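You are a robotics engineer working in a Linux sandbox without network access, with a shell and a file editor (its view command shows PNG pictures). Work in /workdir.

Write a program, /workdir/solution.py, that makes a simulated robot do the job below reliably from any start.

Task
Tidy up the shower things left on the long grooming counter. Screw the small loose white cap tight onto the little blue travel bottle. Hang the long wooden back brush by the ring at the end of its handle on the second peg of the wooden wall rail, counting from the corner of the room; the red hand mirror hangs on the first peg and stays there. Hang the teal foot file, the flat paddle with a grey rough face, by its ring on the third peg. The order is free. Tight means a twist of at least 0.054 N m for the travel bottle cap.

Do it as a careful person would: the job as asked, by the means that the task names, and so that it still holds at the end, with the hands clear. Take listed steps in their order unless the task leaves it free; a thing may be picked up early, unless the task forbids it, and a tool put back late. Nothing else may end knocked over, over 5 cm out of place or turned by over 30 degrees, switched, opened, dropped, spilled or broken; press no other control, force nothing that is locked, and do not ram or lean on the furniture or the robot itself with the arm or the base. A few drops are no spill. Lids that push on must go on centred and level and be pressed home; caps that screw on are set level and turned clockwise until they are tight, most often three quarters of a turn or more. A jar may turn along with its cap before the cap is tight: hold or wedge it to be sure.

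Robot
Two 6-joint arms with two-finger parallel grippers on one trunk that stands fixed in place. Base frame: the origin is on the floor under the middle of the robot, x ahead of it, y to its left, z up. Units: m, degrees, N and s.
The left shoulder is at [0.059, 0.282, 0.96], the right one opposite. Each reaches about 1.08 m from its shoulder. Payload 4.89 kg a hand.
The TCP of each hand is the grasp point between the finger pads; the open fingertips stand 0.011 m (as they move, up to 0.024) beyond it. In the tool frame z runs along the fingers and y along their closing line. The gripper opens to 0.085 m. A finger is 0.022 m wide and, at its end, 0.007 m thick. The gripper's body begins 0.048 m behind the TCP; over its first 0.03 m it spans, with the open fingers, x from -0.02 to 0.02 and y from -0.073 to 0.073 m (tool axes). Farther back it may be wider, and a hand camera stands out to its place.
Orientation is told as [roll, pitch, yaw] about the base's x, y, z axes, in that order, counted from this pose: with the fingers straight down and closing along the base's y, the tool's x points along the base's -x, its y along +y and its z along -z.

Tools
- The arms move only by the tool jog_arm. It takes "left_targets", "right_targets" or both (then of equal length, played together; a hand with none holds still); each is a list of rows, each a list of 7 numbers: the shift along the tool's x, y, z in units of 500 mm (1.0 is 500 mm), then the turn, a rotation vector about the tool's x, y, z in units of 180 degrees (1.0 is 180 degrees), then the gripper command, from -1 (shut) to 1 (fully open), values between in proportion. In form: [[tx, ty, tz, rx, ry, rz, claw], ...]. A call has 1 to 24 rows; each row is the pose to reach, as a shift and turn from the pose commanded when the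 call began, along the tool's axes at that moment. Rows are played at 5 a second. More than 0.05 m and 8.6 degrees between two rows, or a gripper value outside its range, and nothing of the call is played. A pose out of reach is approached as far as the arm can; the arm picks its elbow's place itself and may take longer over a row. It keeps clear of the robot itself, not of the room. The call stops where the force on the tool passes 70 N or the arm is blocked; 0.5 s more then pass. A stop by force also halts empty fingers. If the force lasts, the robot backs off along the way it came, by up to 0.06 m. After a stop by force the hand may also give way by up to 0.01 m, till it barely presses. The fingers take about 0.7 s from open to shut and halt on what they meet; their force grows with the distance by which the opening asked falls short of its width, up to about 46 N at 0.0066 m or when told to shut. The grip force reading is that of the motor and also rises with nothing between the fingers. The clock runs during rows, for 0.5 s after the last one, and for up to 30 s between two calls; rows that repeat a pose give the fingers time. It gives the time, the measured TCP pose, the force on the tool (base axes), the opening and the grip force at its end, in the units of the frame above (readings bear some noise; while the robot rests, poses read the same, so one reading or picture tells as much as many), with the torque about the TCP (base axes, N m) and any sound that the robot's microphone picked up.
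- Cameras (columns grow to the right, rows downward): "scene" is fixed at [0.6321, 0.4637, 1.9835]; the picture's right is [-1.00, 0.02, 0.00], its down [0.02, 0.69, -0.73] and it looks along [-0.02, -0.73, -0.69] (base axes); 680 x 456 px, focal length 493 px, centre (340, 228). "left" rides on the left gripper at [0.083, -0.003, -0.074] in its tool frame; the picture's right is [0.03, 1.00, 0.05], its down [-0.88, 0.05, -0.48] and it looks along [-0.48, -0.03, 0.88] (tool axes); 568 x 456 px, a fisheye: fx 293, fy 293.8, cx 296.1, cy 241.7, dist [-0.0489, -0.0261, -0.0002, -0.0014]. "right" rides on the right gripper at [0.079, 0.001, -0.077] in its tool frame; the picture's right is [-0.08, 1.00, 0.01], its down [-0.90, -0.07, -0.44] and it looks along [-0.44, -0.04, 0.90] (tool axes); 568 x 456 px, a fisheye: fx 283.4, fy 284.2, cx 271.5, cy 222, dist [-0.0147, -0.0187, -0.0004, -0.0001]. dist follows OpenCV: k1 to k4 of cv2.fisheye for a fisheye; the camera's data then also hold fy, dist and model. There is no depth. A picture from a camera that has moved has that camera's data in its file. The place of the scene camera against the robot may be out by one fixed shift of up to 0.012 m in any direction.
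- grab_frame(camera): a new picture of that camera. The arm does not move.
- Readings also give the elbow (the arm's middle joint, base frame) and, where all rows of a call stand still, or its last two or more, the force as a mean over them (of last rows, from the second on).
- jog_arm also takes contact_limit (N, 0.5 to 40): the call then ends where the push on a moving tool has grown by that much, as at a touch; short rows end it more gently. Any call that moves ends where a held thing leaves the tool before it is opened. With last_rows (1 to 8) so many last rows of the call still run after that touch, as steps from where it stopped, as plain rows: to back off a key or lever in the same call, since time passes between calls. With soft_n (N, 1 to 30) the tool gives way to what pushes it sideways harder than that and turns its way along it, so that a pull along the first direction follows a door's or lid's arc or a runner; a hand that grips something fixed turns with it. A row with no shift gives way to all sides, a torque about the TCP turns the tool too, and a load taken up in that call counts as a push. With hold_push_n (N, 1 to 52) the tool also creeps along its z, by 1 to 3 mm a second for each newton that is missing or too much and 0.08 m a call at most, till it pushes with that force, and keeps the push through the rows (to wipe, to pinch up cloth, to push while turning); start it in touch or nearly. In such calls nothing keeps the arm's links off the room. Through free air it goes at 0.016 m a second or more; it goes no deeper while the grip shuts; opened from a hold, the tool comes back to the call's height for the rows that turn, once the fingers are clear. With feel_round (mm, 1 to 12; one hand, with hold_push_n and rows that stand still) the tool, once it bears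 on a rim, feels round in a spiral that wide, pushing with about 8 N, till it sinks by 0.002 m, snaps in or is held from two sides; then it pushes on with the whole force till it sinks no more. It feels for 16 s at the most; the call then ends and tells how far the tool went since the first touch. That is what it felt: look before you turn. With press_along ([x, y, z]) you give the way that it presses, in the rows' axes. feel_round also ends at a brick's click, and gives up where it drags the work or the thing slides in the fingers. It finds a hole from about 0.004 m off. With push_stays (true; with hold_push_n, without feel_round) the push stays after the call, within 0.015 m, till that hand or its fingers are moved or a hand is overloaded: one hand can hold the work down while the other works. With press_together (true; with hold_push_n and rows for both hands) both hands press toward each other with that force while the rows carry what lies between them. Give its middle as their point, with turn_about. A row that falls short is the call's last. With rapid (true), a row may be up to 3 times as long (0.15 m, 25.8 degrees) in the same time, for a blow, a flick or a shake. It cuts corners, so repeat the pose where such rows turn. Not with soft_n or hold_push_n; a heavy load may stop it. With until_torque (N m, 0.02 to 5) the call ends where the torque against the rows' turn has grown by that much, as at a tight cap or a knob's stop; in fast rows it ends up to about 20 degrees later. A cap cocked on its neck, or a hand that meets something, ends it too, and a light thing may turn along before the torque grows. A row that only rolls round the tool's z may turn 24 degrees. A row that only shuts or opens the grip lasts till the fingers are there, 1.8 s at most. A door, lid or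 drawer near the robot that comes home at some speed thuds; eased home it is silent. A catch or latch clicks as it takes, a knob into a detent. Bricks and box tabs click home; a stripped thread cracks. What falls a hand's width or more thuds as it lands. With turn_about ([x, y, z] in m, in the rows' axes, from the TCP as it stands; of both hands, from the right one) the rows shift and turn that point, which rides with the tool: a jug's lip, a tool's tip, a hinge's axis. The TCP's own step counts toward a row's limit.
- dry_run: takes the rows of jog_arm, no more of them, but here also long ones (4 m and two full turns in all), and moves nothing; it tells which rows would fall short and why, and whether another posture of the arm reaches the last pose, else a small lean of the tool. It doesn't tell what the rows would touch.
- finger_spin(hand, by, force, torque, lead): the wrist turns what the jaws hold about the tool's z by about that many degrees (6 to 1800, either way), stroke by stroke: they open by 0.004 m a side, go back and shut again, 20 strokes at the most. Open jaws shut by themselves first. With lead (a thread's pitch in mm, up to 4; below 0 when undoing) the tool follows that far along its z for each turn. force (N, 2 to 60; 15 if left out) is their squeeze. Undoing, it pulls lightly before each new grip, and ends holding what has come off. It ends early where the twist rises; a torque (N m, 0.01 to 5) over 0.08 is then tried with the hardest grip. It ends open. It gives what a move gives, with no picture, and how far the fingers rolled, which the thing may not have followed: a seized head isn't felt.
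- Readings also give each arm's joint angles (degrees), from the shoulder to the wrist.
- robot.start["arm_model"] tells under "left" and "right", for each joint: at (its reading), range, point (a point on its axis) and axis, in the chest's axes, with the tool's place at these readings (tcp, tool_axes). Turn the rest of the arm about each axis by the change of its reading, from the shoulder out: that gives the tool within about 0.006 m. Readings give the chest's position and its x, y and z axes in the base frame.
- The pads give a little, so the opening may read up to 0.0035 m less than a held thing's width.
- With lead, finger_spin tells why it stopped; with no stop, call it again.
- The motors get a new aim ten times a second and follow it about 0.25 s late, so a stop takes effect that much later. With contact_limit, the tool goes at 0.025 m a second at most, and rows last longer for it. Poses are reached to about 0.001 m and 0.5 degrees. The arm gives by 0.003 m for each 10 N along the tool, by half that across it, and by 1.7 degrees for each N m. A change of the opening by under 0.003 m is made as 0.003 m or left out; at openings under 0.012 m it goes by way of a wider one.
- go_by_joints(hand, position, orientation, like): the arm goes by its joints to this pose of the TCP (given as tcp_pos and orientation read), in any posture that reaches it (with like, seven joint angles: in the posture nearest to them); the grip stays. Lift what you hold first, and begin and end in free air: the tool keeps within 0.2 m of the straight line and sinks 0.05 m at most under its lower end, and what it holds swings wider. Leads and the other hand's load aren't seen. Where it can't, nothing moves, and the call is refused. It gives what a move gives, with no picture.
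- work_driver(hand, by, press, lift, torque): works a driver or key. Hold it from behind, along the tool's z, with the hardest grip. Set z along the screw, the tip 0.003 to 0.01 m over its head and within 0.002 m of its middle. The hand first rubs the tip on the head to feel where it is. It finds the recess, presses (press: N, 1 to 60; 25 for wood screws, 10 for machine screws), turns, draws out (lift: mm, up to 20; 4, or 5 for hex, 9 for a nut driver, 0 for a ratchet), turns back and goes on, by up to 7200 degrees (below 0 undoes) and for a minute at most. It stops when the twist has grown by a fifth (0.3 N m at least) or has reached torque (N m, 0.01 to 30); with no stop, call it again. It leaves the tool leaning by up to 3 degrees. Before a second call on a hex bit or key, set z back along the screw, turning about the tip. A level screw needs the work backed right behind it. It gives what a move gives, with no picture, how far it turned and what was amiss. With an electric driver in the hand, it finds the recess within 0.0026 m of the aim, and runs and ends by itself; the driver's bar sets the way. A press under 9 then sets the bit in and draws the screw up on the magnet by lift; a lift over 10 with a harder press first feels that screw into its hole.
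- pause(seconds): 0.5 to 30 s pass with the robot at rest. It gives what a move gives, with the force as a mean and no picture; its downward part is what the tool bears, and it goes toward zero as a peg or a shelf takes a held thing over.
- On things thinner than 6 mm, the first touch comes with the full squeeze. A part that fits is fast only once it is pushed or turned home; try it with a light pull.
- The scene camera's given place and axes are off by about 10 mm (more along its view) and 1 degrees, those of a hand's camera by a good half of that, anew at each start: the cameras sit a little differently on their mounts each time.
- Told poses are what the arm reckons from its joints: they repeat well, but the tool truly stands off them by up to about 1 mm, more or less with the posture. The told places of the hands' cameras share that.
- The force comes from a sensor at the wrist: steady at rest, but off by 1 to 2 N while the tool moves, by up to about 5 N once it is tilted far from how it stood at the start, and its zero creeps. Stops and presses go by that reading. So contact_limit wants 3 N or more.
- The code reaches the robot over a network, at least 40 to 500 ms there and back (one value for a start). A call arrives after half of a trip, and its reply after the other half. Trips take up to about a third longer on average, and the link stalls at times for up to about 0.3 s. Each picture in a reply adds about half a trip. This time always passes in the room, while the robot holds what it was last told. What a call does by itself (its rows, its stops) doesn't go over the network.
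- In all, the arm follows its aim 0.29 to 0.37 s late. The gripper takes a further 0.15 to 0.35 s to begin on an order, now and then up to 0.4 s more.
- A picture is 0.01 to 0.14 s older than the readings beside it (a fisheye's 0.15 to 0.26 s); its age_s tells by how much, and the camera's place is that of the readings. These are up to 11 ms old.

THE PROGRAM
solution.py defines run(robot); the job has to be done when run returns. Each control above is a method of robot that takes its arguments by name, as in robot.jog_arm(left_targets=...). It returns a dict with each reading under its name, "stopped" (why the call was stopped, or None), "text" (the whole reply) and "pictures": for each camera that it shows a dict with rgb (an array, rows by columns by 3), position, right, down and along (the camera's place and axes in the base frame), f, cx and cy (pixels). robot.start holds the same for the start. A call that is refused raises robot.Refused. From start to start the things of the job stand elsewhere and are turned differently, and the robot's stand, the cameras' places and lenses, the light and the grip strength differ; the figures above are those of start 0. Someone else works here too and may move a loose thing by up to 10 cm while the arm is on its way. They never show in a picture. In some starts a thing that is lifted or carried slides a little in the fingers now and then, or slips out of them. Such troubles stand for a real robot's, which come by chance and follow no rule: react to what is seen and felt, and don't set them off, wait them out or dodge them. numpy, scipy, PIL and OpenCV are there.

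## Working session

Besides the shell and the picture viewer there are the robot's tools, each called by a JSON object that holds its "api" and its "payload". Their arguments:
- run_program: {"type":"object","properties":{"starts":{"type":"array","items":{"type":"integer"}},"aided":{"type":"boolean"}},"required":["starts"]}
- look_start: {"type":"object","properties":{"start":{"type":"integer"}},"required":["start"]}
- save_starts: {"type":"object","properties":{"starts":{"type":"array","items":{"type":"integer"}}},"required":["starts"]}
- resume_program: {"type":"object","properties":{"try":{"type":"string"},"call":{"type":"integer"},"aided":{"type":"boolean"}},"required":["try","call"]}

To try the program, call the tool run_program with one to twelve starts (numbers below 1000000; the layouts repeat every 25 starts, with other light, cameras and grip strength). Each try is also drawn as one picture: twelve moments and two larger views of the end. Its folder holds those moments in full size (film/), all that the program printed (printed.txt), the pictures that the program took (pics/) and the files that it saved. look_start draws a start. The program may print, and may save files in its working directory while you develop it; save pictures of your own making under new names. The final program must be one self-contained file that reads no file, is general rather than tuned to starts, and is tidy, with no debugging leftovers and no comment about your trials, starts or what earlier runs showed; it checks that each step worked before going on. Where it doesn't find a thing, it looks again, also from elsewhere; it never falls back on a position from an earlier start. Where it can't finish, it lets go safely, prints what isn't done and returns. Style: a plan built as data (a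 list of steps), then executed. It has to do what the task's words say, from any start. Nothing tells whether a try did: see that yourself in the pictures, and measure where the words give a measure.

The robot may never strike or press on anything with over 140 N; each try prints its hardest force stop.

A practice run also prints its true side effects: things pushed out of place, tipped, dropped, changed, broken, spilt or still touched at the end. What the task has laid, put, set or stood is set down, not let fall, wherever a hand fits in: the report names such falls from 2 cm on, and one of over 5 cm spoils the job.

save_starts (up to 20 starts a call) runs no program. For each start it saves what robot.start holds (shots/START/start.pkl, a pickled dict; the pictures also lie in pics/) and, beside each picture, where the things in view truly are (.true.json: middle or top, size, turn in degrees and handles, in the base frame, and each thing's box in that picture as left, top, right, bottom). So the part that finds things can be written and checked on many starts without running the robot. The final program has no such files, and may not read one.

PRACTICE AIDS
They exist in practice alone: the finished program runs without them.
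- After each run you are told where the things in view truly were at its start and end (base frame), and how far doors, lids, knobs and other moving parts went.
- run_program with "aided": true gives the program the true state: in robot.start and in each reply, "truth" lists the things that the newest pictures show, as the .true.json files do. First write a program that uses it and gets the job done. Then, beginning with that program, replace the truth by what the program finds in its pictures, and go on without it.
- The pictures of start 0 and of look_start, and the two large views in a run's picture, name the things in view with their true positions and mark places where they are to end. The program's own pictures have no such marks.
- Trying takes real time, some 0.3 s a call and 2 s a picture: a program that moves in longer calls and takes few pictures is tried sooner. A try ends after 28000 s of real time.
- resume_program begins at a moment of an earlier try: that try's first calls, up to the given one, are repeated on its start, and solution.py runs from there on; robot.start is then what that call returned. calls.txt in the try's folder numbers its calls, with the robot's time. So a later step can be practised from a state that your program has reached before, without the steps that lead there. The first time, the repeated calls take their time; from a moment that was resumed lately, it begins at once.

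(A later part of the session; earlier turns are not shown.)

```bash
cd /workdir; cat dev/p3_room.py dev/p4_shapes.py
```

```text
def counter_height(first, second):
    """The level at which most of two pictures from above agree."""
    rows, columns = first.open.shape
    pixels = np.dstack(np.meshgrid(np.arange(0, columns, 2.0), np.arange(0, rows, 2.0)))
    rays = first.rays(pixels)
    steep = rays[..., 2] < -0.55

    def grain(tones):
        return tones[..., LIGHT] - smooth(tones[..., LIGHT], 1.5)

    tones, seen = first.read(pixels)
    ours = grain(tones)
    heights = np.arange(0.70, 1.02, 0.005)
    likeness = []
    for height in heights:
        tones, also = second.sample(first.eye + rays * (height - first.eye[2]) / np.minimum(rays[..., 2:], -0.1))
        theirs = grain(tones)
        spread = np.sqrt(smooth(ours ** 2, 3) * smooth(theirs ** 2, 3)) + 1e-6
        likeness.append(smooth(ours * theirs, 3) / spread * (seen & also & steep))
    votes = np.argmax(likeness, axis=0)[np.max(likeness, axis=0) > 0.6]
    return heights[1 + np.argmax(ndimage.gaussian_filter1d(np.bincount(votes, minlength=len(heights))[1:-1] * 1.0, 1))]


def find_room(views, height, yaws):
    """The room frame, from the corner where the counter meets the yellow wall and the white cabinet front."""
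    cell, best = 0.005, (0.0, None)
    below = np.array([*views[0].eye[:2], height])
    for yaw in yaws:
        points = lattice(pose(below, turn(UP, yaw)), (-0.2, 1.1), (-0.9, 0.8), cell)
        front, wall = 0, 0
        for view in views:
            tones, seen = view.sample(points)
            tones = smooth(tones, 1)
            warm = tones[..., RED] - 0.5 * tones[..., BLUE]
            pink = tones[..., RED] + tones[..., BLUE]
            front += np.clip(np.roll(warm, -1, 1) - np.roll(warm, 2, 1), -0.1, 0.1) * seen
            wall += np.clip(np.roll(pink, -2, 0) - np.roll(pink, 2, 0), -0.2, 0.2) * seen
        front = ndimage.uniform_filter1d(front, 121, axis=0, origin=-60, mode="constant")
        wall = ndimage.uniform_filter1d(wall, 61, axis=1, origin=-30, mode="constant")
        score = np.maximum(front, 0) * np.maximum(wall, 0) / (0.02 * len(views) ** 2)
        if score.max() > best[0]:
            best = score.max(), pose(points[peak_of(score)], turn(UP, yaw))
    if best[0] < 0.12:
        raise Setback("the counter's corner is not to be seen")
    return best[1]


class Calibration:
    """How the hand camera sits on its bracket, found from marks on the counter that several pictures share."""

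    def __init__(self, room):
        self.room, self.height, self.doubt = room, room[2, 3], 0.03
        self.mount = np.zeros(6)
        self.views, self.marks, self.pairs = [], [], []

    def add(self, view):
        points = lattice(self.room, (0.02, 0.42), (0.1, 0.9), 0.001)
        tones, seen = view.sample(points)
        light = tones[..., LIGHT] - smooth(tones[..., LIGHT], 20)
        keys, prints = cv2.SIFT_create(2500, contrastThreshold=0.012).detectAndCompute(
            np.clip(140 + 200 * light, 0, 255).astype(np.uint8), seen.astype(np.uint8))
        if len(keys) < 20:
            return
        spots = points[0, 0] + (np.array([key.pt for key in keys]) - 0.25) * 0.001 @ self.room[:3, :2].T
        for other, (their_pixels, their_spots, their_prints) in zip(self.views, self.marks):
            same = [(a.queryIdx, a.trainIdx) for a, b in cv2.BFMatcher().knnMatch(prints, their_prints, k=2)
                    if a.distance < 0.75 * b.distance
                    and np.linalg.norm(spots[a.queryIdx] - their_spots[a.trainIdx]) < 0.06]
            if len(same) > 10:
                ours, theirs = np.transpose(same)
                self.pairs.append((view, view.project(spots[ours]), other, their_pixels[theirs]))
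        self.views.append(view)
        self.marks.append((view.project(spots), spots, prints))

    def _misses(self, guess):
        for view in self.views:
            view.remount(guess)
        return np.concatenate([other.project(view.at_height(ours, guess[6])) - theirs
                               for view, ours, other, theirs in self.pairs])

    def solve(self):
        if len(self.pairs) < 3:
            raise Setback("the pictures of the counter share too few marks")
        guess = np.append(self.mount, self.height)
        expected, doubt = np.append(np.zeros(6), self.height), np.append(np.full(6, 0.015), self.doubt)
        for scale in (10, 3, 1, 0.5):
            guess = least_squares(lambda g: np.append(tempered(self._misses(g) / scale), (g - expected) / doubt),
                                  guess, x_scale=0.01, ftol=1e-5).x
        if np.median(np.abs(self._misses(guess))) > 1.5:
            raise Setback("the pictures of the counter do not agree")
        self.mount, self.height = guess[:6], guess[6]
RING_OUTER, RING_INNER, HANDLE_THICKNESS = 0.018, 0.0115, 0.009
CAP_RADIUS, CAP_HEIGHT = 0.0102, 0.0135
BOTTLE_RADIUS, BOTTLE_SHOULDER, BOTTLE_HEIGHT = 0.0149, 0.057, 0.080
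PEG_LENGTH, PEG_RADIUS, BALL_RADIUS = 0.063, 0.004, 0.0062


def spokes(count):
    return np.array([heading(angle) for angle in np.arange(count) * 360 / count])


def handle_outline(eye, half_width, neck, head):
    """Outline of a flat thing with a ring at the origin and, toward -x, an oval head of the given half sizes."""
    outer, inner, oval = spokes(48), spokes(24), spokes(36)
    outer, oval = outer[outer[:, 0] > -0.75], oval[oval[:, 0] < 0.9]
    sides = np.repeat([-Y, Y], 24, axis=0)
    points = np.vstack([outer * RING_OUTER, inner * RING_INNER,
                        np.tile(np.outer(np.linspace(0.022, neck - 0.006, 24), -X), (2, 1)) + sides * half_width,
                        np.sign(oval) * np.abs(oval) ** 0.72 * (*head, 0) - X * (neck + head[0])])
    outward = np.vstack([outer, -inner, sides, unit(np.sign(oval) * np.abs(oval) ** 1.28 / (*head, 1))])
    side_seen = np.sum((eye - points) * outward, axis=1) > 0
    points[:, 2] = np.where(side_seen, -1, 1) * np.sign(eye[2]) * HANDLE_THICKNESS / 2
    return points, outward


def turned_outline(eye, profile):
    """Outline of a round, upright thing with the given (radius, height) profile, as seen from above."""
    levels = np.vstack([np.linspace(a, b, 2 + int((b[1] - a[1]) / 0.003))[:-1]
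                        for a, b in zip(profile, profile[1:])] + [profile[-1]])
    outward = np.tile(spokes(60), (len(levels), 1))
    radius, height = np.repeat(levels, 60, axis=0).T
    points = outward * radius[:, None] + UP * height[:, None]
    drop = eye[2] - levels[:, 1]
    cast = (points - eye)[:, :2] / (eye[2] - height)[:, None]
    clear = np.linalg.norm(cast[:, None] * drop[:, None] + eye[:2], axis=2) - levels[:, 0]
    keep = clear.min(axis=1) > -1e-5
    return points[keep], outward[keep]


def cap_outline(eye):
    return turned_outline(eye, [(CAP_RADIUS, 0), (CAP_RADIUS, CAP_HEIGHT)])


def cap_top_outline(_eye):
    return spokes(48) * CAP_RADIUS + UP * CAP_HEIGHT, spokes(48)


def bottle_outline(eye):
    """Shoulder and neck only, since the label makes poor edges."""
    points, outward = turned_outline(eye, PROFILE)
    keep = points[:, 2] > BOTTLE_SHOULDER - 0.001
    return points[keep], outward[keep]


PROFILE = [(BOTTLE_RADIUS, 0.05), (BOTTLE_RADIUS, BOTTLE_SHOULDER), (0.009, 0.069), (0.006, 0.069), (0.006, BOTTLE_HEIGHT)]


def peg_outline(eye):
    """Outline of a peg with its ball at the origin and its shaft toward -y."""
    around = spokes(32) @ frame((0, 0, 0), eye, Y)[:3, :3].T
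    around = around[around @ unit(Y - unit(eye) * unit(eye)[1]) > -0.6]
    sides = np.repeat(unit([np.cross(eye, Y), np.cross(Y, eye)]), 14, axis=0)
    shaft = np.tile(np.outer(np.linspace(0.014, PEG_LENGTH - 0.012, 14), -Y), (2, 1))
    return np.vstack([around * BALL_RADIUS, shaft + sides * PEG_RADIUS]), np.vstack([around, sides])


@dataclass(frozen=True)
class Shape:
    """What a thing looks like: hue weighs the tones so that it stands out by about contrast."""
    name: str
    outline: object
    hue: tuple
    contrast: float
    tint: tuple = None
    circle: tuple = None
    length: float = 0.0

    def has_tint(self, against_counter):
        return np.linalg.norm(against_counter[..., 1:] - self.tint, axis=-1) < max(0.3, 0.65 * np.hypot(*self.tint))


BRUSH = Shape("back brush", lambda eye: handle_outline(eye, 0.0098, 0.211, (0.053, 0.030)),
              (0.1, -1, -1), 0.08, (0.01, -0.22), (RING_OUTER, HANDLE_THICKNESS), 0.317)
FILE = Shape("foot file", lambda eye: handle_outline(eye, 0.008, 0.086, (0.048, 0.021)),
             (0, -1, 0), 0.2, (-0.57, 0.22), (RING_OUTER, HANDLE_THICKNESS), 0.182)
CAP = Shape("cap", cap_top_outline, (0.6, -1, 1), 0.15, (-0.15, 0.18), (CAP_RADIUS, CAP_HEIGHT))
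BOTTLE = Shape("bottle", bottle_outline, (-0.3, 0, 1), 0.35, (-0.55, 0.7), (BOTTLE_RADIUS, BOTTLE_SHOULDER))
PEG = Shape("peg", peg_outline, (-0.3, 1, -1), 0.25)


@dataclass
class Sighting:
    """Where a thing is, its size against its model, and the share of its outline that was found."""
    place: np.ndarray
    size: float = 1.0
    support: float = 0.0

    @property
    def point(self):
        return self.place[:3, 3]


def traced(view, shape, sighting):
    """The model's outline points, with their pixels and outward directions in a picture."""
    points, outward = shape.outline(carry(np.linalg.inv(sighting.place), view.eye) / sighting.size)
    pixels, beyond = view.project(carry(sighting.place, [points * sighting.size + outward * d for d in (0, 1e-4)]))
    return points, pixels, unit(beyond - pixels)


def edges_near(view, shape, pixels, normals, reach):
    """For each outline pixel the best edge within reach along its normal, its strength, and whether it is in view."""
    steps = np.arange(-reach - 2, reach + 2.1, 0.5)
    rgb, seen = view.read(pixels[:, None] + normals[:, None] * steps[:, None])
    tones = ndimage.gaussian_filter1d(tones_of(rgb), 1, axis=1)
    fall = tones[:, 1:-5] - tones[:, 5:-1]
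    slope = fall @ shape.hue if shape.hue else np.linalg.norm(fall * (0.6, 1, 1), axis=2)
    crest = (slope[:, 1:-1] >= slope[:, :-2]) & (slope[:, 1:-1] >= slope[:, 2:])
    merit = np.tanh(slope[:, 1:-1] / (2 * shape.contrast)) * crest
    rows, best = np.arange(len(pixels)), np.argmax(merit * (1 - 0.5 * (steps[4:-4] / reach) ** 2), axis=1)
    across = rgb[rows[:, None], best[:, None] + np.arange(9)]
    share = np.sum((across - across[:, -1:]) * (across[:, :1] - across[:, -1:]), axis=2)
    between = (np.clip(share / (share[:, :1] + 1e-6), 0, 1).sum(axis=1) - 4.5) / 2
    found = pixels + normals * (steps[best + 4] + np.clip(between, -0.8, 0.8))[:, None]
    return found, np.clip(3 * merit[rows, best] - 0.4, 0, 1), seen[:, len(steps) // 2]


def fit(views, shape, guess, freedom, reaches=(6, 3, 2)):
    """Lays the model's outline on the pictures' edges.

    freedom holds how far the guess may be out: three shifts and three turns in its own axes, and its size.
    """
    def moved(change):
        shift, spin, growth = np.split(change[:7] * freedom, [3, 6])
        return Sighting(guess.place @ pose(shift, Rotation.from_rotvec(np.radians(spin)).as_matrix()),
                        guess.size * (1 + growth[0]))

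    def misses(change):
        now = moved(change)
        return np.concatenate([np.sum((view.project(carry(now.place, points * now.size)) - found) * normals, axis=1)
                               for view, (points, _, normals), (found, _, _) in zip(views, traces, edges)]
                              ) + 0.15 * change[7]

    change = np.zeros(8)
    for reach in reaches:
        traces = [traced(view, shape, moved(change)) for view in views]
        edges = [edges_near(view, shape, *trace[1:], reach) for view, trace in zip(views, traces)]
        seen = np.concatenate([edge[2] for edge in edges])
        weight = np.concatenate([edge[1] for edge in edges]) * seen
        change = least_squares(lambda c: np.append(weight * tempered(misses(c)[:, None] / (0.3 * reach)), c),
                               change, ftol=1e-3, max_nfev=12).x
    result = moved(change)
    result.support = np.sum(weight * (np.abs(misses(change)) < 1.3)) / max(seen.sum(), 0.6 * len(seen))
    return result


def circles_on(views, shape, points, cell):
    """The likeliest places on a lattice for the shape's round part."""
    radius, height = shape.circle
    span = np.arange(-int(radius / cell) - 3, int(radius / cell) + 4) * cell
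    offsets = np.array(np.meshgrid(span, span))
    distance = np.hypot(*offsets) + 1e-9
    band = np.exp(-((distance - radius) / (0.7 * cell)) ** 2)
    score, count = 0, 0
    for view in views:
        tones, seen = view.sample(points + UP * height)
        seen &= unit(view.eye - points)[..., 2] > 0.5
        slopes = np.array(np.gradient(smooth(tones @ shape.hue, 0.7))[::-1])
        alike = shape.has_tint(tones - np.median(tones[seen], axis=0))
        slopes *= (seen & alike) / np.hypot(np.hypot(*slopes), shape.contrast / 2)
        score -= sum(cv2.filter2D(slope, -1, offset / distance * band) for slope, offset in zip(slopes, offsets))
        count += seen
    score /= band.sum() * np.maximum(count, 0.6 * len(views))
    peaks = (score == ndimage.maximum_filter(score, 9)) & (score > max(0.15, 0.5 * score.max()))
    return points[peaks][np.argsort(-score[peaks])[:10]]


def salience(views, shape, sighting, yaws=(0,)):
    """How clearly, from -1 to 1, the inside of the outline stands out, with the thing turned by each yaw."""
    places = [sighting.place @ pose(axes=turn(UP, yaw)) for yaw in yaws]
    score, count, total = 0, 0, 0
    for view in views:
        points, outward = shape.outline(carry(np.linalg.inv(sighting.place), view.eye))
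        (inside, seen), (outside, also) = (
            view.sample([carry(place, points * sighting.size + outward * by) for place in places])
            for by in (-0.0025, 0.004))
        clear = np.tanh((inside - outside) @ shape.hue / shape.contrast) * shape.has_tint(inside - outside)
        score += np.sum(clear * (seen & also), axis=1)
        count += np.sum(seen & also, axis=1)
        total += len(points)
    return score / np.maximum(count, 0.6 * total)


def find_on_counter(views, shape, room, near=None):
    """The best sighting of a thing on the counter, if near is given then about that point; else None."""
    best, best_score = None, 0.0
    for spot in circles_on(views, shape, lattice(room, *COUNTER, 0.002), 0.002):
        if near is not None and np.linalg.norm((spot - near)[:2]) > 0.14 + shape.length / 2:
            continue
        guess = Sighting(pose(spot))
        if shape.length:
            guess = Sighting(pose(spot + UP * HANDLE_THICKNESS / 2))
            guess.place[:3, :3] = turn(UP, np.argmax(salience(views, shape, guess, range(360))))
        found = fit(views, shape, guess, (0.01, 0.01, 0, 0, 0, 3 * bool(shape.length), 0.02))
        score = found.support * salience(views, shape, found)[0]
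        LOG.append((score, found.point, found))
        if score > best_score and abs(found.size - 1) < 0.15:
            best, best_score = found, score
    return best
LOG = []
COUNTER = (-0.03, 0.6), (0.02, 1.05)


def find_rail(view, room):
    """The middle of the rail in the room frame: a band of wood across the yellow wall."""
    points = lattice(frame((0, 0.015, 0), -Y, X), (0.0, 0.75), (0.25, 0.75), 0.005)
    tones, seen = view.sample(carry(room, points))
    pink = tones[..., RED] + tones[..., BLUE]
    wood = np.clip((pink - np.percentile(pink[seen], 35) - 0.08) / 0.1, 0, 1) * seen
    wood *= tones[..., RED] > np.median(tones[seen][:, RED]) + 0.05
    band = ndimage.uniform_filter(wood, (10, 80), mode="constant")
    score = band - np.maximum(np.roll(band, 13, axis=0), np.roll(band, -13, axis=0))
    if score.max() < 0.3:
        raise Setback("the rail is not to be seen")
    return points[peak_of(score)]


def find_pegs(views, room, rail):
    """The free pegs, counted from the red mirror away from the corner, as poses of their balls."""
    cell = 0.0025
    xs, ys, zs = rail[0] + np.array([-0.26, 0.26]), (-0.03, 0.13), rail[2] + np.arange(-0.04, 0.04, cell)
    points = np.array([lattice(shifted(room, UP * z), xs, ys, cell) for z in zs])
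    brass, red, count = 1, 1, 0
    for view in views:
        tones, seen = view.sample(points.reshape(-1, points.shape[2], 3))
        tones -= np.median(view.sample(lattice(room @ frame(rail, -Y, X), (-0.1, 0.1), (-0.015, 0.015), cell))[0], (0, 1))
        pink = tones[..., RED] + tones[..., BLUE]
        brass = brass * np.where(seen, np.clip(tones @ PEG.hue / 0.8, 0, 1) * (pink < 0.15), 1)
        red = red * np.where(seen, np.clip(pink / 0.4, 0, 1), 1)
        count = count + seen
    brass, red = (np.reshape(layer * (count > 1), points.shape[:3]) for layer in (brass, red))
    red = ndimage.uniform_filter(red, (12, 3, 5))
    if red.max() < 0.4:
        raise Setback("the red mirror is not to be seen")
    mirror = points[peak_of(red)]
    rods = ndimage.uniform_filter(brass, (3, 27, 3), mode="constant")
    peaks = (rods == ndimage.maximum_filter(rods, (len(zs) * 2, 130, 41))) & (rods > 0.25)
    pegs = []
    for middle in sorted(points[peaks], key=lambda point: -point @ room[:3, 0]):
        if (mirror - middle) @ room[:3, 0] > 0.05:
            guess = Sighting(pose(middle + room[:3, 1] * 0.028, room[:3, :3]))
            tries = [fit(views, PEG, Sighting(guess.place @ pose(Y * out)), (0.01, 0.01, 0.01, 2, 0, 2, 0.03))
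                     for out in (-0.008, 0, 0.008)]
            pegs.append(max(tries, key=lambda found: found.support))
    return mirror, pegs, red.max(), rods[peaks]
```

```bash
cd /workdir; wc -l dev/*.py
```

```text
   153 dev/base.py
    42 dev/calib0.py
    31 dev/dd.py
    34 dev/e1.py
    16 dev/e10.py
    90 dev/e11.py
    74 dev/e12.py
    31 dev/e2.py
    24 dev/e3.py
    23 dev/e4.py
    15 dev/e5.py
    21 dev/e6.py
    39 dev/e7.py
    31 dev/e8.py
    40 dev/e9.py
    89 dev/explib.py
    15 dev/mont.py
    23 dev/p0_head.py
   106 dev/p1_geometry.py
    85 dev/p2_view.py
    91 dev/p3_room.py
   253 dev/p4_shapes.py
   566 dev/sol.py
     8 dev/t1.py
    10 dev/t10.py
    13 dev/t11.py
    10 dev/t12.py
    20 dev/t13.py
    52 dev/t2.py
    23 dev/t3.py
    15 dev/t4.py
    20 dev/t5.py
    24 dev/t6.py
     8 dev/t7.py
    17 dev/t8.py
     9 dev/t9.py
    20 dev/tr.py
  2141 total
```

```bash
cd /workdir; cat dev/explib.py dev/e11.py dev/e12.py
```

```text
import pickle, time


class Arm:
    def __init__(self, robot, side):
        self.robot, self.side = robot, side
        self.state = robot.start
        self.chain = Chain(robot.start if "arm_model" in robot.start else MODEL, side)
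        self.claw = 1.0 if robot.start[side + "_width"] > 0.08 else -1.0

    def read(self, k):
        return self.state[f"{self.side}_{k}"]

    @property
    def tool(self):
        return pose(self.read("tcp_pos"), Rotation.from_euler("xyz", self.read("orientation"), degrees=True).as_matrix() @ FINGERS_DOWN)

    @property
    def joints(self):
        return np.delete(np.array(self.read("joint angles")), 2)

    def show(self, tag=""):
        s = self.state
        print(tag, "t", s["t"], self.read("tcp_pos"), self.read("orientation"), "F", self.read("contact_force"), "M", self.read("moment"), "w", self.read("width"), self.read("finger_force"), "stop", s["stopped"], list(s.get("pictures", {})))

    def play(self, poses, width=None, **kw):
        if width is not None:
            self.claw = float(np.clip(width / 0.0425 - 1, -1, 1))
        ref = self.tool
        for i in range(0, len(poses), 24):
            rows = []
            for p in poses[i:i + 24]:
                d = np.linalg.inv(ref) @ p
                rows.append([*map(float, d[:3, 3] / 0.5), *map(float, Rotation.from_matrix(d[:3, :3]).as_rotvec() / np.pi), self.claw])
            self.state = self.robot.jog_arm(**{self.side + "_targets": rows}, **kw)
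            ref = p
            if self.state["stopped"]:
                break
        return self.state["stopped"]

    def move(self, goal, width=None, step=0.04, angle=7.5, hold=0, **kw):
        return self.play(line(self.tool, goal, step, angle) + [goal] * hold, width, **kw)

    def grip(self, width, n=3):
        return self.play([self.tool] * n, width)

    def look(self, name, cam=None):
        r = self.robot.grab_frame(camera=cam or self.side)
        pickle.dump(dict(pic=r["pictures"][cam or self.side], tool=self.tool, truth=r.get("truth"), width=self.read("width")), open(name + ".pkl", "wb"))
        return r


def thing(state, name):
    return next(t for t in state["truth"] if name in t["name"])


MODEL = {'arm_model': {'left': {'at': [0.46, -3.8, 0.0, 80.9, 77.11, 89.98, 0.48], 'range': [[-170.0, 170.0], [-95.0, 112.0], [0.0, 0.0], [2.0, 164.0], [-66.0, 273.0], [-170.0, 170.0], [-175.0, 175.0]], 'point': [[0.06, 0.42, 0.0], [0.0589, 0.282, 0.0], [0.0589, 0.282, 0.0], [0.0318, 0.4132, 0.4241], [0.4138, 0.4101, 0.5116], [0.4128, 0.2831, 0.5116], [0.5128, 0.2823, 0.4116]], 'axis': [[0.0, 0.0, -1.0], [0.0081, 1.0, 0.0], [0.0, 0.0, 0.0], [0.0081, 1.0, 0.0], [-0.0081, -1.0, 0.0], [1.0, -0.0081, 0.0002], [-0.0002, 0.0004, 1.0]], 'slides': [False, False, False, False, False, False, False], 'tcp': [0.5129, 0.2822, 0.2695], 'tool_axes': [[-1.0, -0.0003, -0.0002], [-0.0003, 1.0, -0.0004], [0.0002, -0.0004, -1.0]]}, 'right': {'at': [-22.53, -21.56, 0.0, 62.11, 40.49, 90.02, -22.46], 'range': [[-170.0, 170.0], [-95.0, 112.0], [0.0, 0.0], [2.0, 164.0], [-66.0, 273.0], [-170.0, 170.0], [-175.0, 175.0]], 'point': [[0.06, -0.42, 0.0], [0.1129, -0.2925, 0.0], [0.1129, -0.2925, 0.0], [-0.0816, -0.3537, 0.3953], [0.1538, -0.4513, 0.6931], [0.2024, -0.334, 0.6931], [0.2947,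 -0.3723, 0.593]], 'axis': [[0.0, 0.0, 1.0], [0.3832, 0.9237, 0.0], [0.0, 0.0, 0.0], [0.3832, 0.9237, 0.0], [-0.3832, -0.9237, 0.0], [-0.9237, 0.3832, 0.0011], [-0.0012, 0.0001, -1.0]], 'slides': [False, False, False, False, False, False, False], 'tcp': [0.2945, -0.3723, 0.451], 'tool_axes': [[-1.0, 0.0012, 0.0012], [0.0012, 1.0, 0.0001], [-0.0012, 0.0001, -1.0]]}}, 'chest position': [-0.0, 0.0001, 0.96]}


def extra(state):
    keep = [l for l in state["text"].split("\n") if not l.startswith(("left_", "right_", "chest", "t:", "right joints", "left joints"))]
    return " | ".join(keep)


def dry(A, poses, claw=None):
    rows = []
    for p in poses:
        d = np.linalg.inv(A.tool) @ p
        rows.append([*map(float, d[:3, 3] / 0.5), *map(float, Rotation.from_matrix(d[:3, :3]).as_rotvec() / np.pi), A.claw if claw is None else claw])
    try:
        return A.robot.dry_run(**{A.side + "_targets": rows})
    except A.robot.Refused as e:
        return {"text": "REFUSED " + str(e)}


def goj(A, q):
    T = A.chain.forward(q)
    try:
        A.state = A.robot.go_by_joints(hand=A.side, position=[float(v) for v in T[:3, 3]], orientation=[float(v) for v in Rotation.from_matrix(T[:3, :3] @ FINGERS_DOWN.T).as_euler("xyz", degrees=True)], like=[float(v) for v in np.insert(q, 2, 0)])
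        print("goj", np.round(q), "->", A.joints, A.state["t"], extra(A.state))
    except A.robot.Refused as e:
        print("goj", np.round(q), "REFUSED", e)


def tell(r, *names):
    for t in r["truth"]:
        if any(n in t["name"] for n in names):
            print("    ", t["name"], t.get("centre"), "yaw", t.get("yaw"), "tilt", t.get("tilt"), t.get("foot_top_z"), {k: v for k, v in t.items() if k not in ("name", "centre", "yaw", "tilt", "foot_top_z", "size", "box")})

import itertools
EYE = np.array([0.08, 0.0, -0.077])


def joint_path(chain, a, b, step=0.04, angle=7.5):
    fine = [chain.forward(a + (b - a) * t) for t in np.linspace(0, 1, 241)]
    out, last = [], fine[0]
    for p, nxt in zip(fine[1:], fine[2:]):
        d, an = gap(last, nxt)
        if d > step or an > angle:
            out.append(p); last = p
    return out + [fine[-1]]


def swing(A, goal, width=None, **kw):
    q = A.chain.inverse(goal)
    assert q is not None, goal
    ps = joint_path(A.chain, A.chain.inverse(A.tool), q) + [goal]
    for i in range(0, len(ps), 23):
        A.play(ps[i:i + 23], width, **kw)
        if extra(A.state): print("   swing:", extra(A.state)); break


def run(robot):
    R = Arm(robot, "right"); L = Arm(robot, "left")
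    S = robot.start
    p2, p3 = np.array(thing(S, "second")["top"]), np.array(thing(S, "third")["top"])
    z0 = thing(S, "back brush")["foot_top_z"][0]
    a = unit(p2 - p3); n = np.cross(UP, a)
    o = p2 - 0.33 * a - 0.05 * n; o[2] = z0
    room = pose(o, np.column_stack([a, n, UP]))
    pickle.dump(dict(room=room, start={k: v for k, v in S.items()}), open("start.pkl", "wb"))
    def cam(eye, yaw, lean, side=0):
        Rm = turn(UP, yaw) @ turn((0, 1, 0), -lean) @ turn((1, 0, 0), side) @ np.diag([1, -1, -1.])
        return room @ pose(np.array(eye) - Rm @ EYE, Rm)
    def ok(T):
        q = R.chain.inverse(T)
        return q is not None and q[2] > 14 and abs(q[4]) < 151 and abs(q[5]) < 168
    swing(L, frame((0.40, 0.42, 1.30), -UP, (-1, 0, 0)))
    swing(R, shifted(R.tool, [0.08, 0.14, -0.06])); R.look("A1")
    for name, T in (("B1", cam((0.0, 0.62, 0.38), 180, 0)), ("B2", cam((0.15, 0.55, 0.33), 90, 5, -15)), ("B3", cam((0.05, 0.40, 0.30), 200, 10, 0)), ("B4", cam((0.15, 0.50, 0.30), 270, 50, 0))):
        if ok(T):
            swing(R, T); R.look(name)
        else: print("skip", name)
    def wall_axes(b, d, c=0):
        return room[:3, :3] @ turn((0, 1, 0), c) @ turn(UP, b) @ turn((1, 0, 0), d) @ frame((0, 0, 0), (0, -1, 0), UP)[:3, :3]
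    for name, eye in (("R1", (0.08, 0.40, 0.48)), ("R2", (0.10, 0.22, 0.52)), ("R3", (0.24, 0.22, 0.50))):
        for back, b in itertools.product((0, 0.03, 0.06), (25, 30, 35, 40, 45, 50)):
            Rm = wall_axes(b, 5); T = pose(carry(room, eye) - a * back - Rm @ EYE, Rm)
            if ok(T):
                swing(R, T); R.look(name); print(name, back, b, R.joints); break
    for t in R.look("S1", "scene")["truth"] + R.state["truth"]:
        if "door" in t["name"] or "cabinet" in t["name"]: print(t)
    hub = lambda yaw: room @ frame((0.12, 0.42, 0.16), -UP, heading(yaw))
    for key, peg, far in (("back brush", p2, 0.08), ("foot file", p3, 0.06)):
        k = key[0]
        swing(R, hub(-90))
        t = thing(R.look(k + "s", "scene"), key)
        for it in range(2):
            u = -heading(t["yaw"])
            ring = np.array(t["centre"]) + u * (t["size"][0] / 2 - 0.018); ring[2] = z0 + 0.0045
            G = frame(ring - u * far + UP * 0.02, -UP, u)
            H = shifted(G, UP * (0.10, 0.035)[it])
            swing(R, H if ok(H) else shifted(H, -a * 0.04), 0.04); t = thing(R.look(f"{k}h{it}"), key)
        R.move(G, step=0.005, contact_limit=4); R.show("down")
        R.grip(0, 1); R.show("grip"); R.look(k + "g")
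        held = np.linalg.inv(R.tool) @ frame(ring, -UP, u)
        if R.move(shifted(R.tool, UP * 0.1 - a * 0.02), step=0.02): R.show("LOST"); R.look(k + "lost"); continue
        R.show("lift"); tell(R.look(k + "l"), key)
        swing(R, hub(-90))
        if R.read("width") < 0.005: R.show("LOST"); R.look(k + "lost"); continue
        tell(R.look(k + "t"), key)
        def tool(point, ang): return pose(point, wall_axes(*ang)) @ np.linalg.inv(held)
        mid = peg + [0, 0, -0.004]
        grid = list(itertools.product(range(0, 46, 3), (0, 5, 10, 15), range(0, 41, 4)))
        th = next(g for g in sorted(grid, key=lambda g: np.hypot(g[0], g[1] - 10) + 0.3 * g[2]) if all(ok(tool(mid + n * s + UP * s * 0.17, g)) for s in (0, 0.07)))
        re = next(g for g in sorted(grid, key=lambda g: max(g[0] - 25, 0) ** 2 / 20 + 0.1 * g[0] + 0.5 * g[1] + g[2]) if ok(tool(mid, g)))
        print("thread", th, "release", re)
        swing(R, tool(mid + n * 0.16 - a * 0.06, th))
        if R.read("width") < 0.005: R.show("LOST"); R.look(k + "lost"); continue
        R.look(k + "p0")
        R.move(tool(mid + n * 0.07 + UP * 0.012, th), step=0.02, hold=1); R.show("front"); tell(R.look(k + "p1"), key)
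        if R.read("width") < 0.005: R.show("LOST"); R.look(k + "lost"); continue
        stop = R.move(tool(mid, th), step=0.005, contact_limit=4); R.show("threaded"); R.look(k + "p2")
        R.move(tool(mid - UP * 0.002, re), step=0.005, angle=3, contact_limit=4); R.show("upright")
        R.move(tool(mid - UP * 0.016, re), step=0.002, contact_limit=3); R.show("lowered"); print("   by", carry(R.tool, held[:3, 3]) - mid); tell(R.look(k + "p3"), key)
        R.grip(0.036, 1)
        R.move(R.tool @ pose((0, 0, -0.09)), step=0.015); R.show("away"); print(extra(R.state)); tell(R.look(k + "p4"), key)
    swing(R, hub(-90))

import itertools
EYE = np.array([0.08, 0.0, -0.077])


def joint_path(chain, a, b, step=0.04, angle=7.5):
    fine = [chain.forward(a + (b - a) * t) for t in np.linspace(0, 1, 241)]
    out, last = [], fine[0]
    for p, nxt in zip(fine[1:], fine[2:]):
        d, an = gap(last, nxt)
        if d > step or an > angle:
            out.append(p); last = p
    return out + [fine[-1]]


def swing(A, goal, width=None, **kw):
    q = A.chain.inverse(goal)
    assert q is not None, goal
    ps = joint_path(A.chain, A.chain.inverse(A.tool), q) + [goal]
    for i in range(0, len(ps), 23):
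        A.play(ps[i:i + 23], width, **kw)
        if extra(A.state): print("   swing:", extra(A.state)); break


def run(robot):
    R = Arm(robot, "right"); L = Arm(robot, "left")
    S = robot.start
    p2, p3 = np.array(thing(S, "second")["top"]), np.array(thing(S, "third")["top"])
    z0 = thing(S, "back brush")["foot_top_z"][0]
    a = unit(p2 - p3); n = np.cross(UP, a)
    o = p2 - 0.33 * a - 0.05 * n; o[2] = z0
    room = pose(o, np.column_stack([a, n, UP]))
    pickle.dump(dict(room=room, start={k: v for k, v in S.items()}), open("start.pkl", "wb"))
    def cam(eye, yaw, lean, side=0):
        Rm = turn(UP, yaw) @ turn((0, 1, 0), -lean) @ turn((1, 0, 0), side) @ np.diag([1, -1, -1.])
        return room @ pose(np.array(eye) - Rm @ EYE, Rm)
    def ok(T):
        q = R.chain.inverse(T)
        return q is not None and q[2] > 14 and abs(q[4]) < 151 and abs(q[5]) < 168
    def reach(T):
        for k in range(8):
            if ok(shifted(T, -a * 0.03 * k)): return shifted(T, -a * 0.03 * k)
    def wall_axes(b, d, c=0):
        return room[:3, :3] @ turn(UP, b) @ turn((1, 0, 0), d) @ frame((0, 0, 0), (0, -1, 0), UP)[:3, :3] @ turn(UP, c)
    def wall(eye, *ang):
        Rm = wall_axes(*ang); return pose(carry(room, eye) - Rm @ EYE, Rm)
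    swing(L, frame((0.40, 0.42, 1.30), -UP, (-1, 0, 0)))
    swing(R, shifted(R.tool, [0, 0.15, 0])); R.look("A1")
    seen = {}
    for name, T in (("B3", cam((0.03, 0.28, 0.30), 180, 0, -20)), ("B2", cam((0.14, 0.58, 0.30), 90, 0, -15)), ("B1", cam((0.0, 0.60, 0.32), 190, 0, 12)), ("B4", cam((0.12, 0.32, 0.30), 270, 15, 15)),
                    ("R1", wall((0.0, 0.33, 0.46), 56, 10, 20)), ("R2", wall((0.12, 0.21, 0.54), 45, 15, 20)), ("R3", wall((0.27, 0.22, 0.46), 40, 5, 20))):
        T = reach(T)
        if T is None: print("skip", name); continue
        swing(R, T, 0.085 if name[0] == "B" else 0.03); seen.update({t["name"]: t for t in R.look(name)["truth"]})
    R.look("S1", "scene")
    hub = room @ frame((0.10, 0.42, 0.18), -UP, heading(180))
    swing(R, hub, 0.04)
    seen = dict(truth=list(seen.values()))
    for key, far in (("back brush", 0.08), ("foot file", 0.06)):
        t = thing(seen, key); u = -heading(t["yaw"])
        ring = np.array(t["centre"]) + u * (t["size"][0] / 2 - 0.018); ring[2] = z0
        T = reach(frame(ring - u * (far + 0.02) + UP * 0.125, -UP, u))
        if T is None: print("skip", key); continue
        swing(R, T); R.look(key[0] + "h")
    for key, k, h in (("shampoo bottle", "o", 0.13), ("bottle cap", "c", 0.125)):
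        c = np.array(thing(seen, key)["centre"]); c[2] = z0
        az = np.degrees(np.arctan2(c[1] + 0.42, c[0] - 0.06))
        for i, yaw in enumerate((az + 90, az + 180, az + 270)):
            if k == "c" and i == 1: continue
            T = reach(frame(c + UP * h - heading(yaw) * 0.02, -UP, heading(yaw)))
            swing(R, T); R.look(f"{k}{i}")
    for i in range(4):
        print("err", np.round((R.tool - T)[:3, 3] * 1000, 1), np.round(gap(R.tool, T)[1], 2), R.state["t"]); R.move(T)
    swing(R, hub)
```

```bash
cd /workdir; cat dev/dd.py dev/tr.py dev/t6.py dev/mont.py; cat dev/e9.py dev/e10.py dev/e8.py dev/e7.py; ls runs shots
```

```text
import pickle,cv2,numpy as np
np.set_printoptions(precision=1,suppress=True,linewidth=220)
STARTS=[0,1,2,3,4,5,6,8,9,10,12,13]
def ld(s,n,run='013'): return pickle.load(open(f'/workdir/runs/{run}_start{s}/{n}.pkl','rb'))
def things(s):
    out={}
    for n in 'B1 B2 B3 B4 R1 R3 c0'.split(): out.update({t['name']:t for t in ld(s,n)['truth']})
    return out
def get(T,k): return next((v for n,v in T.items() if k in n),None)
def sheet(ims,cols,name='z',scale=1):
    ims=[np.clip(i,0,255).astype(np.uint8) for i in ims]; ims=[np.dstack([i]*3) if i.ndim==2 else i for i in ims]
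    if scale!=1: ims=[cv2.resize(i,None,fx=scale,fy=scale,interpolation=cv2.INTER_CUBIC if scale>1 else cv2.INTER_AREA) for i in ims]
    h=max(i.shape[0] for i in ims); w=max(i.shape[1] for i in ims); ims=[np.pad(i,((0,h-i.shape[0]),(0,w-i.shape[1]),(0,0))) for i in ims]
    while len(ims)%cols: ims.append(ims[0]*0)
    cv2.imwrite(f'/workdir/pics/{name}.png',np.vstack([np.hstack(ims[i:i+cols]) for i in range(0,len(ims),cols)])[...,::-1])
def views(s,names):
    import sol
    c=pickle.load(open('/workdir/dev/cal.pkl','rb'))[s]
    return [sol.View(ld(s,n)['pic'],c['mount2']) for n in names.split()]
def true_place(s,key):
    import sol
    t=get(things(s),key); c=np.array(t['centre']); c[2]=ld(s,'start')['room'][2,3]
    if 'brush' in key or 'file' in key:
        u=-sol.heading(t['yaw']); return sol.frame(c+u*(t['size'][0]/2-0.018)+sol.UP*0.0045,sol.UP,u)
    return sol.pose(c)
def overlay(v,shape,f,k=3,pad=12):
    import sol
    _,p,n=sol.traced(v,shape,f); lo=np.clip(p.min(0).astype(int)-pad,0,[560,450]); hi=np.maximum(p.max(0).astype(int)+pad,lo+5)
    im=cv2.resize(v.rgb[lo[1]:hi[1],lo[0]:hi[0]].astype(np.uint8),None,fx=k,fy=k,interpolation=cv2.INTER_CUBIC)
    for q in (p-lo+0.5)*k-0.5: cv2.circle(im,(int(round(q[0])),int(round(q[1]))),1,(255,0,0),-1)
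    return im
from base import *
import pickle, json, glob
def truth(s):
    out={}
    for f in sorted(glob.glob(f'/workdir/shots/{s}/pics/*.true.json')):
        d=json.load(open(f))
        for t in (d if isinstance(d,list) else d.get('things',d.get('truth'))): out[t['name']]=t
    return out
def get(T,k): return next((v for n,v in T.items() if k in n),None)
def room_of(T):
    p2,p3=np.array(get(T,'second')['top']),np.array(get(T,'third')['top']); z0=get(T,'back brush')['foot_top_z'][0]
    a=unit(p2-p3); n=np.cross(UP,a); o=p2-0.33*a-0.05*n; o[2]=z0
    return pose(o,np.column_stack([a,n,UP]))
if __name__=='__main__':
    np.set_printoptions(precision=3,suppress=True,linewidth=200)
    for s in range(14):
        T=truth(s); room=room_of(T); S=pickle.load(open(f'/workdir/shots/{s}/start.pkl','rb')); I=np.linalg.inv(room)
        print(s,'o',room[:3,3],'yaw %.0f'%np.degrees(np.arctan2(room[1,0],room[0,0])),'R',np.array(S['right_tcp_pos']),S['right_orientation'],carry(I,S['right_tcp_pos']),'L',np.array(S['left_tcp_pos']),'root',carry(I,[0.06,-0.42,0.96]),'Lroot',carry(I,[0.06,0.42,0.96]))
    print(list(truth(0)))
    for n,t in truth(9).items(): print(t)
# kinematic dry test of solution.py with a fake robot
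import sys,os; sys.path.insert(0,'/workdir'); os.makedirs('/tmp/w',exist_ok=True)
from tr import *
import solution as M
os.chdir('/tmp/w')
class Fake:
    class Refused(Exception): pass
    def __init__(s,k):
        s.start=pickle.load(open(f'/workdir/shots/{k}/start.pkl','rb')); T=truth(k); s.room=room_of(T)
        T['cap']=dict(name='travel bottle cap',centre=list(carry(s.room,[0.1,0.58,0.007]))); s.start['truth']=list(T.values()); s.st=dict(s.start); s.st['text']=''; s.minn=9; s.q5=0
    def jog_arm(s,**kw):
        for side in ('left','right'):
            if side+'_targets' in kw:
                T0=pose(s.st[side+'_tcp_pos'],Rotation.from_euler('xyz',s.st[side+'_orientation'],degrees=True).as_matrix()@FINGERS_DOWN); ch=Chain(s.start,side)
                for r in kw[side+'_targets']:
                    T=T0@pose(np.array(r[:3])*0.5,Rotation.from_rotvec(np.array(r[3:6])*np.pi).as_matrix()); q=ch.inverse(T)
                    if side=='right':
                        P=carry(np.linalg.inv(s.room),np.array([*ch.bones(q)[1:4],T[:3,3],carry(T,[0.08,0,-0.1])])); s.minn=min([s.minn,*P[P[:,0]>-0.06,1]]); s.q5=max(s.q5,q[4])
                s.st=dict(s.st); s.st[side+'_tcp_pos']=T[:3,3]; s.st[side+'_orientation']=Rotation.from_matrix(T[:3,:3]@FINGERS_DOWN.T).as_euler('xyz',degrees=True); s.st['t']+=0.2*len(kw[side+'_targets'])+0.8
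        return s.st
    def grab_frame(s,camera): return s.start
M.print=lambda *a:print(*a) if a[0]!='err' else None
for k in range(14):
    F=Fake(k); M.run(F); print(k,F.st['t'],F.minn,F.q5)
import pickle,cv2,sys,numpy as np
# usage: mont.py run cols scale crop(l,t,r,b|-) names...
run,cols,scale,crop=sys.argv[1],int(sys.argv[2]),float(sys.argv[3]),sys.argv[4]
import glob
run=glob.glob(f'/workdir/runs/{run}_*')[0]
ims=[]
for n in sys.argv[5:]:
    im=cv2.imread(glob.glob(f'{run}/pics/{n}_*.png')[0])[...,::-1] if n.isdigit() else pickle.load(open(f'{run}/{n}.pkl','rb'))['pic']['rgb']
    if crop!='-':
        l,t,r,b=map(int,crop.split(',')); im=im[t:b,l:r]
    else: im=im[:,:568]
    im=cv2.resize(np.ascontiguousarray(im),None,fx=scale,fy=scale,interpolation=cv2.INTER_CUBIC if scale>1 else cv2.INTER_AREA)
    cv2.putText(im,n,(3,14),0,0.5,(255,255,0),1); ims.append(im)
while len(ims)%cols: ims.append(ims[0]*0)
cv2.imwrite('/workdir/pics/z.png',np.vstack([np.hstack(ims[i:i+cols]) for i in range(0,len(ims),cols)])[...,::-1])


def run(robot):
    R = Arm(robot, "right"); L = Arm(robot, "left")
    z0 = 0.858
    D = lambda x, y, z: frame((x, y, z), -UP, (-1, 0, 0))
    def rep(tag):
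        r = R.state
        b, c = thing(r, "shampoo bottle"), thing(r, "bottle cap")
        print(tag, R.read("tcp_pos"), "F", R.read("contact_force"), "Mz", R.read("moment")[2], "| b", b["centre"][:2], b["yaw"], b["tilt"], "cap", c["centre"], "rel", (c["yaw"] - b["yaw"]) % 360, extra(R.state)[:70])
        return np.array(b["centre"]), np.array(c["centre"])
    R.look("a")
    for x in (0.8632, 0.8622, 0.8615, 0.8610, 0.8605):
        R.move(D(x, -0.0818, z0 + 0.109), hold=1)
        R.play([R.tool] * 8, hold_push_n=4); b, c = rep("push")
        if c[2] < 0.942: break
        R.move(R.tool @ pose(axes=turn(UP, -10)), angle=2, hold=2, hold_push_n=6); b, c = rep("  wiggle")
        if c[2] < 0.942: break
        R.look(f"rim{int(x*1e4)}")
    b = b[:2]
    az = np.degrees(np.arctan2(b[1] - 0.42, b[0] - 0.06))
    R.move(frame(R.tool[:3, 3], -UP, heading(az + 90 + 15)), hold_push_n=8); rep("run")
    R.grip(0.03)
    def ltool(tau, up, h, back):
        z = heading(az) * np.cos(np.radians(tau)) - UP * np.sin(np.radians(tau))
        return frame(np.array([*b, z0 + h]) - z * (0.01 + back), z, UP * up)
    R.move(frame(R.tool[:3, 3], -UP, heading(az + 195))); R.move(frame(R.tool[:3, 3], -UP, heading(az + 15 - 30))); R.move(frame(R.tool[:3, 3], -UP, heading(az + 15)));  print(R.joints)
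    R.grip(0.0); rep("regrip")
    L.move(ltool(45, -1, 0.10, 0.12), 0.05); print(L.joints, extra(L.state))
    for tau in (45, 40, 35):
        for h in (0.03, 0.04):
            print(tau, h, dry(L, [ltool(tau, -1, h, k) for k in np.arange(0.1, -0.016, -0.005)])["text"][:200])
    goj(L, np.array([15, 10, 70, 40, 20, 0.]))
    goj(L, np.array([15, 10, 70, 10, -20, 0.]))
    q = L.chain.inverse(ltool(15, 1, 0.12, 0.12), -1); print(q)
    goj(L, q)
    for tau in (10, 15, 20, 25):
        for h in (0.035, 0.045):
            print(tau, h, dry(L, [ltool(tau, 1, h, k) for k in np.arange(0.1, -0.016, -0.005)])["text"][:200])
    L.look("l1"); L.look("s1", "scene")


def run(robot):
    R = Arm(robot, "right"); L = Arm(robot, "left"); L.claw = 0.05 / 0.0425 - 1
    z0 = 0.858
    b = np.array([0.861, -0.082])
    az = np.degrees(np.arctan2(b[1] - 0.42, b[0] - 0.06))
    R.grip(0.03)
    R.move(frame((*b, 1.05), -UP, heading(az + 15)))
    R.move(frame((*b, 1.05), -UP, heading(az + 90)), 0.02, hold=1)
    T = frame((0, 0, 0), heading(az) * np.cos(0.3) + UP * np.sin(0.3), UP)
    L.move(shifted(T, np.array([*b, 1.14]) - heading(az) * 0.24 - T[:3, :3] @ [0.08, 0, -0.075]), hold=1)
    R.look("side", "left")
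    R.move(frame((*b, 1.05), -UP, heading(az + 180)), 0.02, hold=1); R.look("front", "left")
    R.move(frame((*b, 1.05), -UP, heading(az + 90)))
    R.move(frame((*b, 1.05), -UP, heading(az)), 0.02, hold=1); R.look("back", "left")


def run(robot):
    R = Arm(robot, "right")
    def rep(tag):
        r = R.state
        b, c = thing(r, "shampoo bottle"), thing(r, "bottle cap")
        print(tag, R.read("tcp_pos")[2], R.read("orientation")[2], "Fz", R.read("contact_force")[2], "Mz", R.read("moment")[2], "w", R.read("width"), "| b", b["yaw"], "cap", c["centre"][2], "rel", (c["yaw"] - b["yaw"]) % 360, extra(R.state)[:60])
    def at(z, a=0):
        T = R.tool @ pose(axes=turn(UP, a)); T[2, 3] = z
        return T
    R.look("a")
    R.state = robot.pause(seconds=0.5); rep("start")
    R.play([R.tool] * 2); rep("plain")
    R.grip(0.03); rep("open")
    R.move(at(0.9555, -150)); R.move(at(0.9555, -150), hold=1); rep("back")
    R.grip(0.0); rep("regrip")
    R.move(R.tool @ pose(axes=turn(UP, 90)), angle=6, hold_push_n=8); rep("run")
    for k in range(6):
        R.move(R.tool @ pose(axes=turn(UP, 10)), angle=2, hold_push_n=8); rep("run")
    def undo(pushes):
        for push in pushes:
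            R.play([R.tool] * 6 + line(R.tool, R.tool @ pose(axes=turn(UP, -8)), angle=2), hold_push_n=push); rep(f"undo {push}")
    undo((4, 8, 12, 16))
    R.play([R.tool] * 6 + line(R.tool, R.tool @ pose(axes=turn(UP, 50)), angle=3), hold_push_n=26); rep("tighten 26")
    R.play([R.tool] * 2); rep("plain")
    undo((8, 12, 16, 20, 24, 28, 32, 32, 32))
    R.play([R.tool] * 6 + line(R.tool, R.tool @ pose(axes=turn(UP, 50)), angle=3), hold_push_n=30, until_torque=0.08); rep("until")
    undo((8, 12, 16, 20, 24, 28, 32, 32))
    R.grip(0.03); rep("open")
    R.move(shifted(R.tool, UP * 0.1), 0.04)


def run(robot):
    R = Arm(robot, "right")
    z0 = 0.858
    D = lambda x, y, z: frame((x, y, z), -UP, (-1, 0, 0))
    def rep(tag):
        r = R.state
        b, c = thing(r, "shampoo bottle"), thing(r, "bottle cap")
        print(tag, R.read("tcp_pos"), R.read("orientation")[2], "F", R.read("contact_force"), "Mz", R.read("moment")[2], "| b", b["centre"][:2], b["yaw"], b["tilt"], "cap", c["centre"], "rel", (c["yaw"] - b["yaw"]) % 360, extra(R.state)[:110])
        return np.array(b["centre"]), np.array(c["centre"])
    R.look("a")
    R.state = robot.pause(seconds=0.5)
    b, c = rep("start")
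    off = np.array([-0.001, 0.0])
    for d, mode in (((0, 0), "p"), ((0.001, 0), "p"), ((-0.001, 0), "p"), ((0, 0.001), "p"), ((0, -0.001), "p"), ((-0.002, 0), "p"), ((0, -0.002), "p"), ((0.002, 0), "f"), ((0, 0.003), "f")):
        xy = b[:2] + off + d
        R.move(D(*xy, z0 + 0.110), hold=1)
        R.move(D(*xy, z0 + 0.094), step=0.0007, contact_limit=3); rep(f"touch {d}")
        if mode == "p":
            R.move(R.tool @ pose(axes=turn(UP, -10)), angle=2, hold=2, hold_push_n=5); rep("  push")
        else:
            R.play([R.tool] * 3, hold_push_n=5, feel_round=4); rep("  feel")
        R.move(D(*xy, z0 + 0.112), step=0.004, hold=1); b, c = rep("  lift")
    xy = b[:2] + off
    R.move(frame((*xy, z0 + 0.112), -UP, heading(180 + 150)), hold=1)
    b, c = rep("turned")
    R.move(shifted(R.tool, [*(b - c)[:2], 0]), hold=1)
    R.move(shifted(R.tool, -0.018 * UP), step=0.0007, contact_limit=3); rep("touch")
    for k in range(2):
        R.move(R.tool @ pose(axes=turn(UP, 125)), angle=6, hold_push_n=12); rep("run")
    R.grip(0.03); R.move(R.tool @ pose(axes=turn(UP, -150)), hold=1); R.grip(0.0); rep("regrip")
    for push in (18, 18, 24, 30):
        R.play([R.tool] * 6, hold_push_n=push)
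        R.move(R.tool @ pose(axes=turn(UP, 40)), angle=2, hold_push_n=push, until_torque=0.08); rep(f"tighten {push}")
        if R.state["stopped"]: print(extra(R.state)); break
    for push in (6, 10, 14, 18, 22, 26, 30):
        R.play([R.tool] * 6, hold_push_n=push)
        R.move(R.tool @ pose(axes=turn(UP, -12)), angle=2, hold_push_n=push); rep(f"undo {push}")
runs:
002_start0
003_start0
004_start0
005_start0
006_start0
007_start0
008_start0
009_start0
010_start0
011_start0
012_start1
013_start0
013_start1
013_start10
013_start12
013_start13
013_start2
013_start3
013_start4
013_start5
013_start6
013_start8
013_start9

shots:
0
1
10
11
12
13
2
3
4
5
6
7
8
9
```

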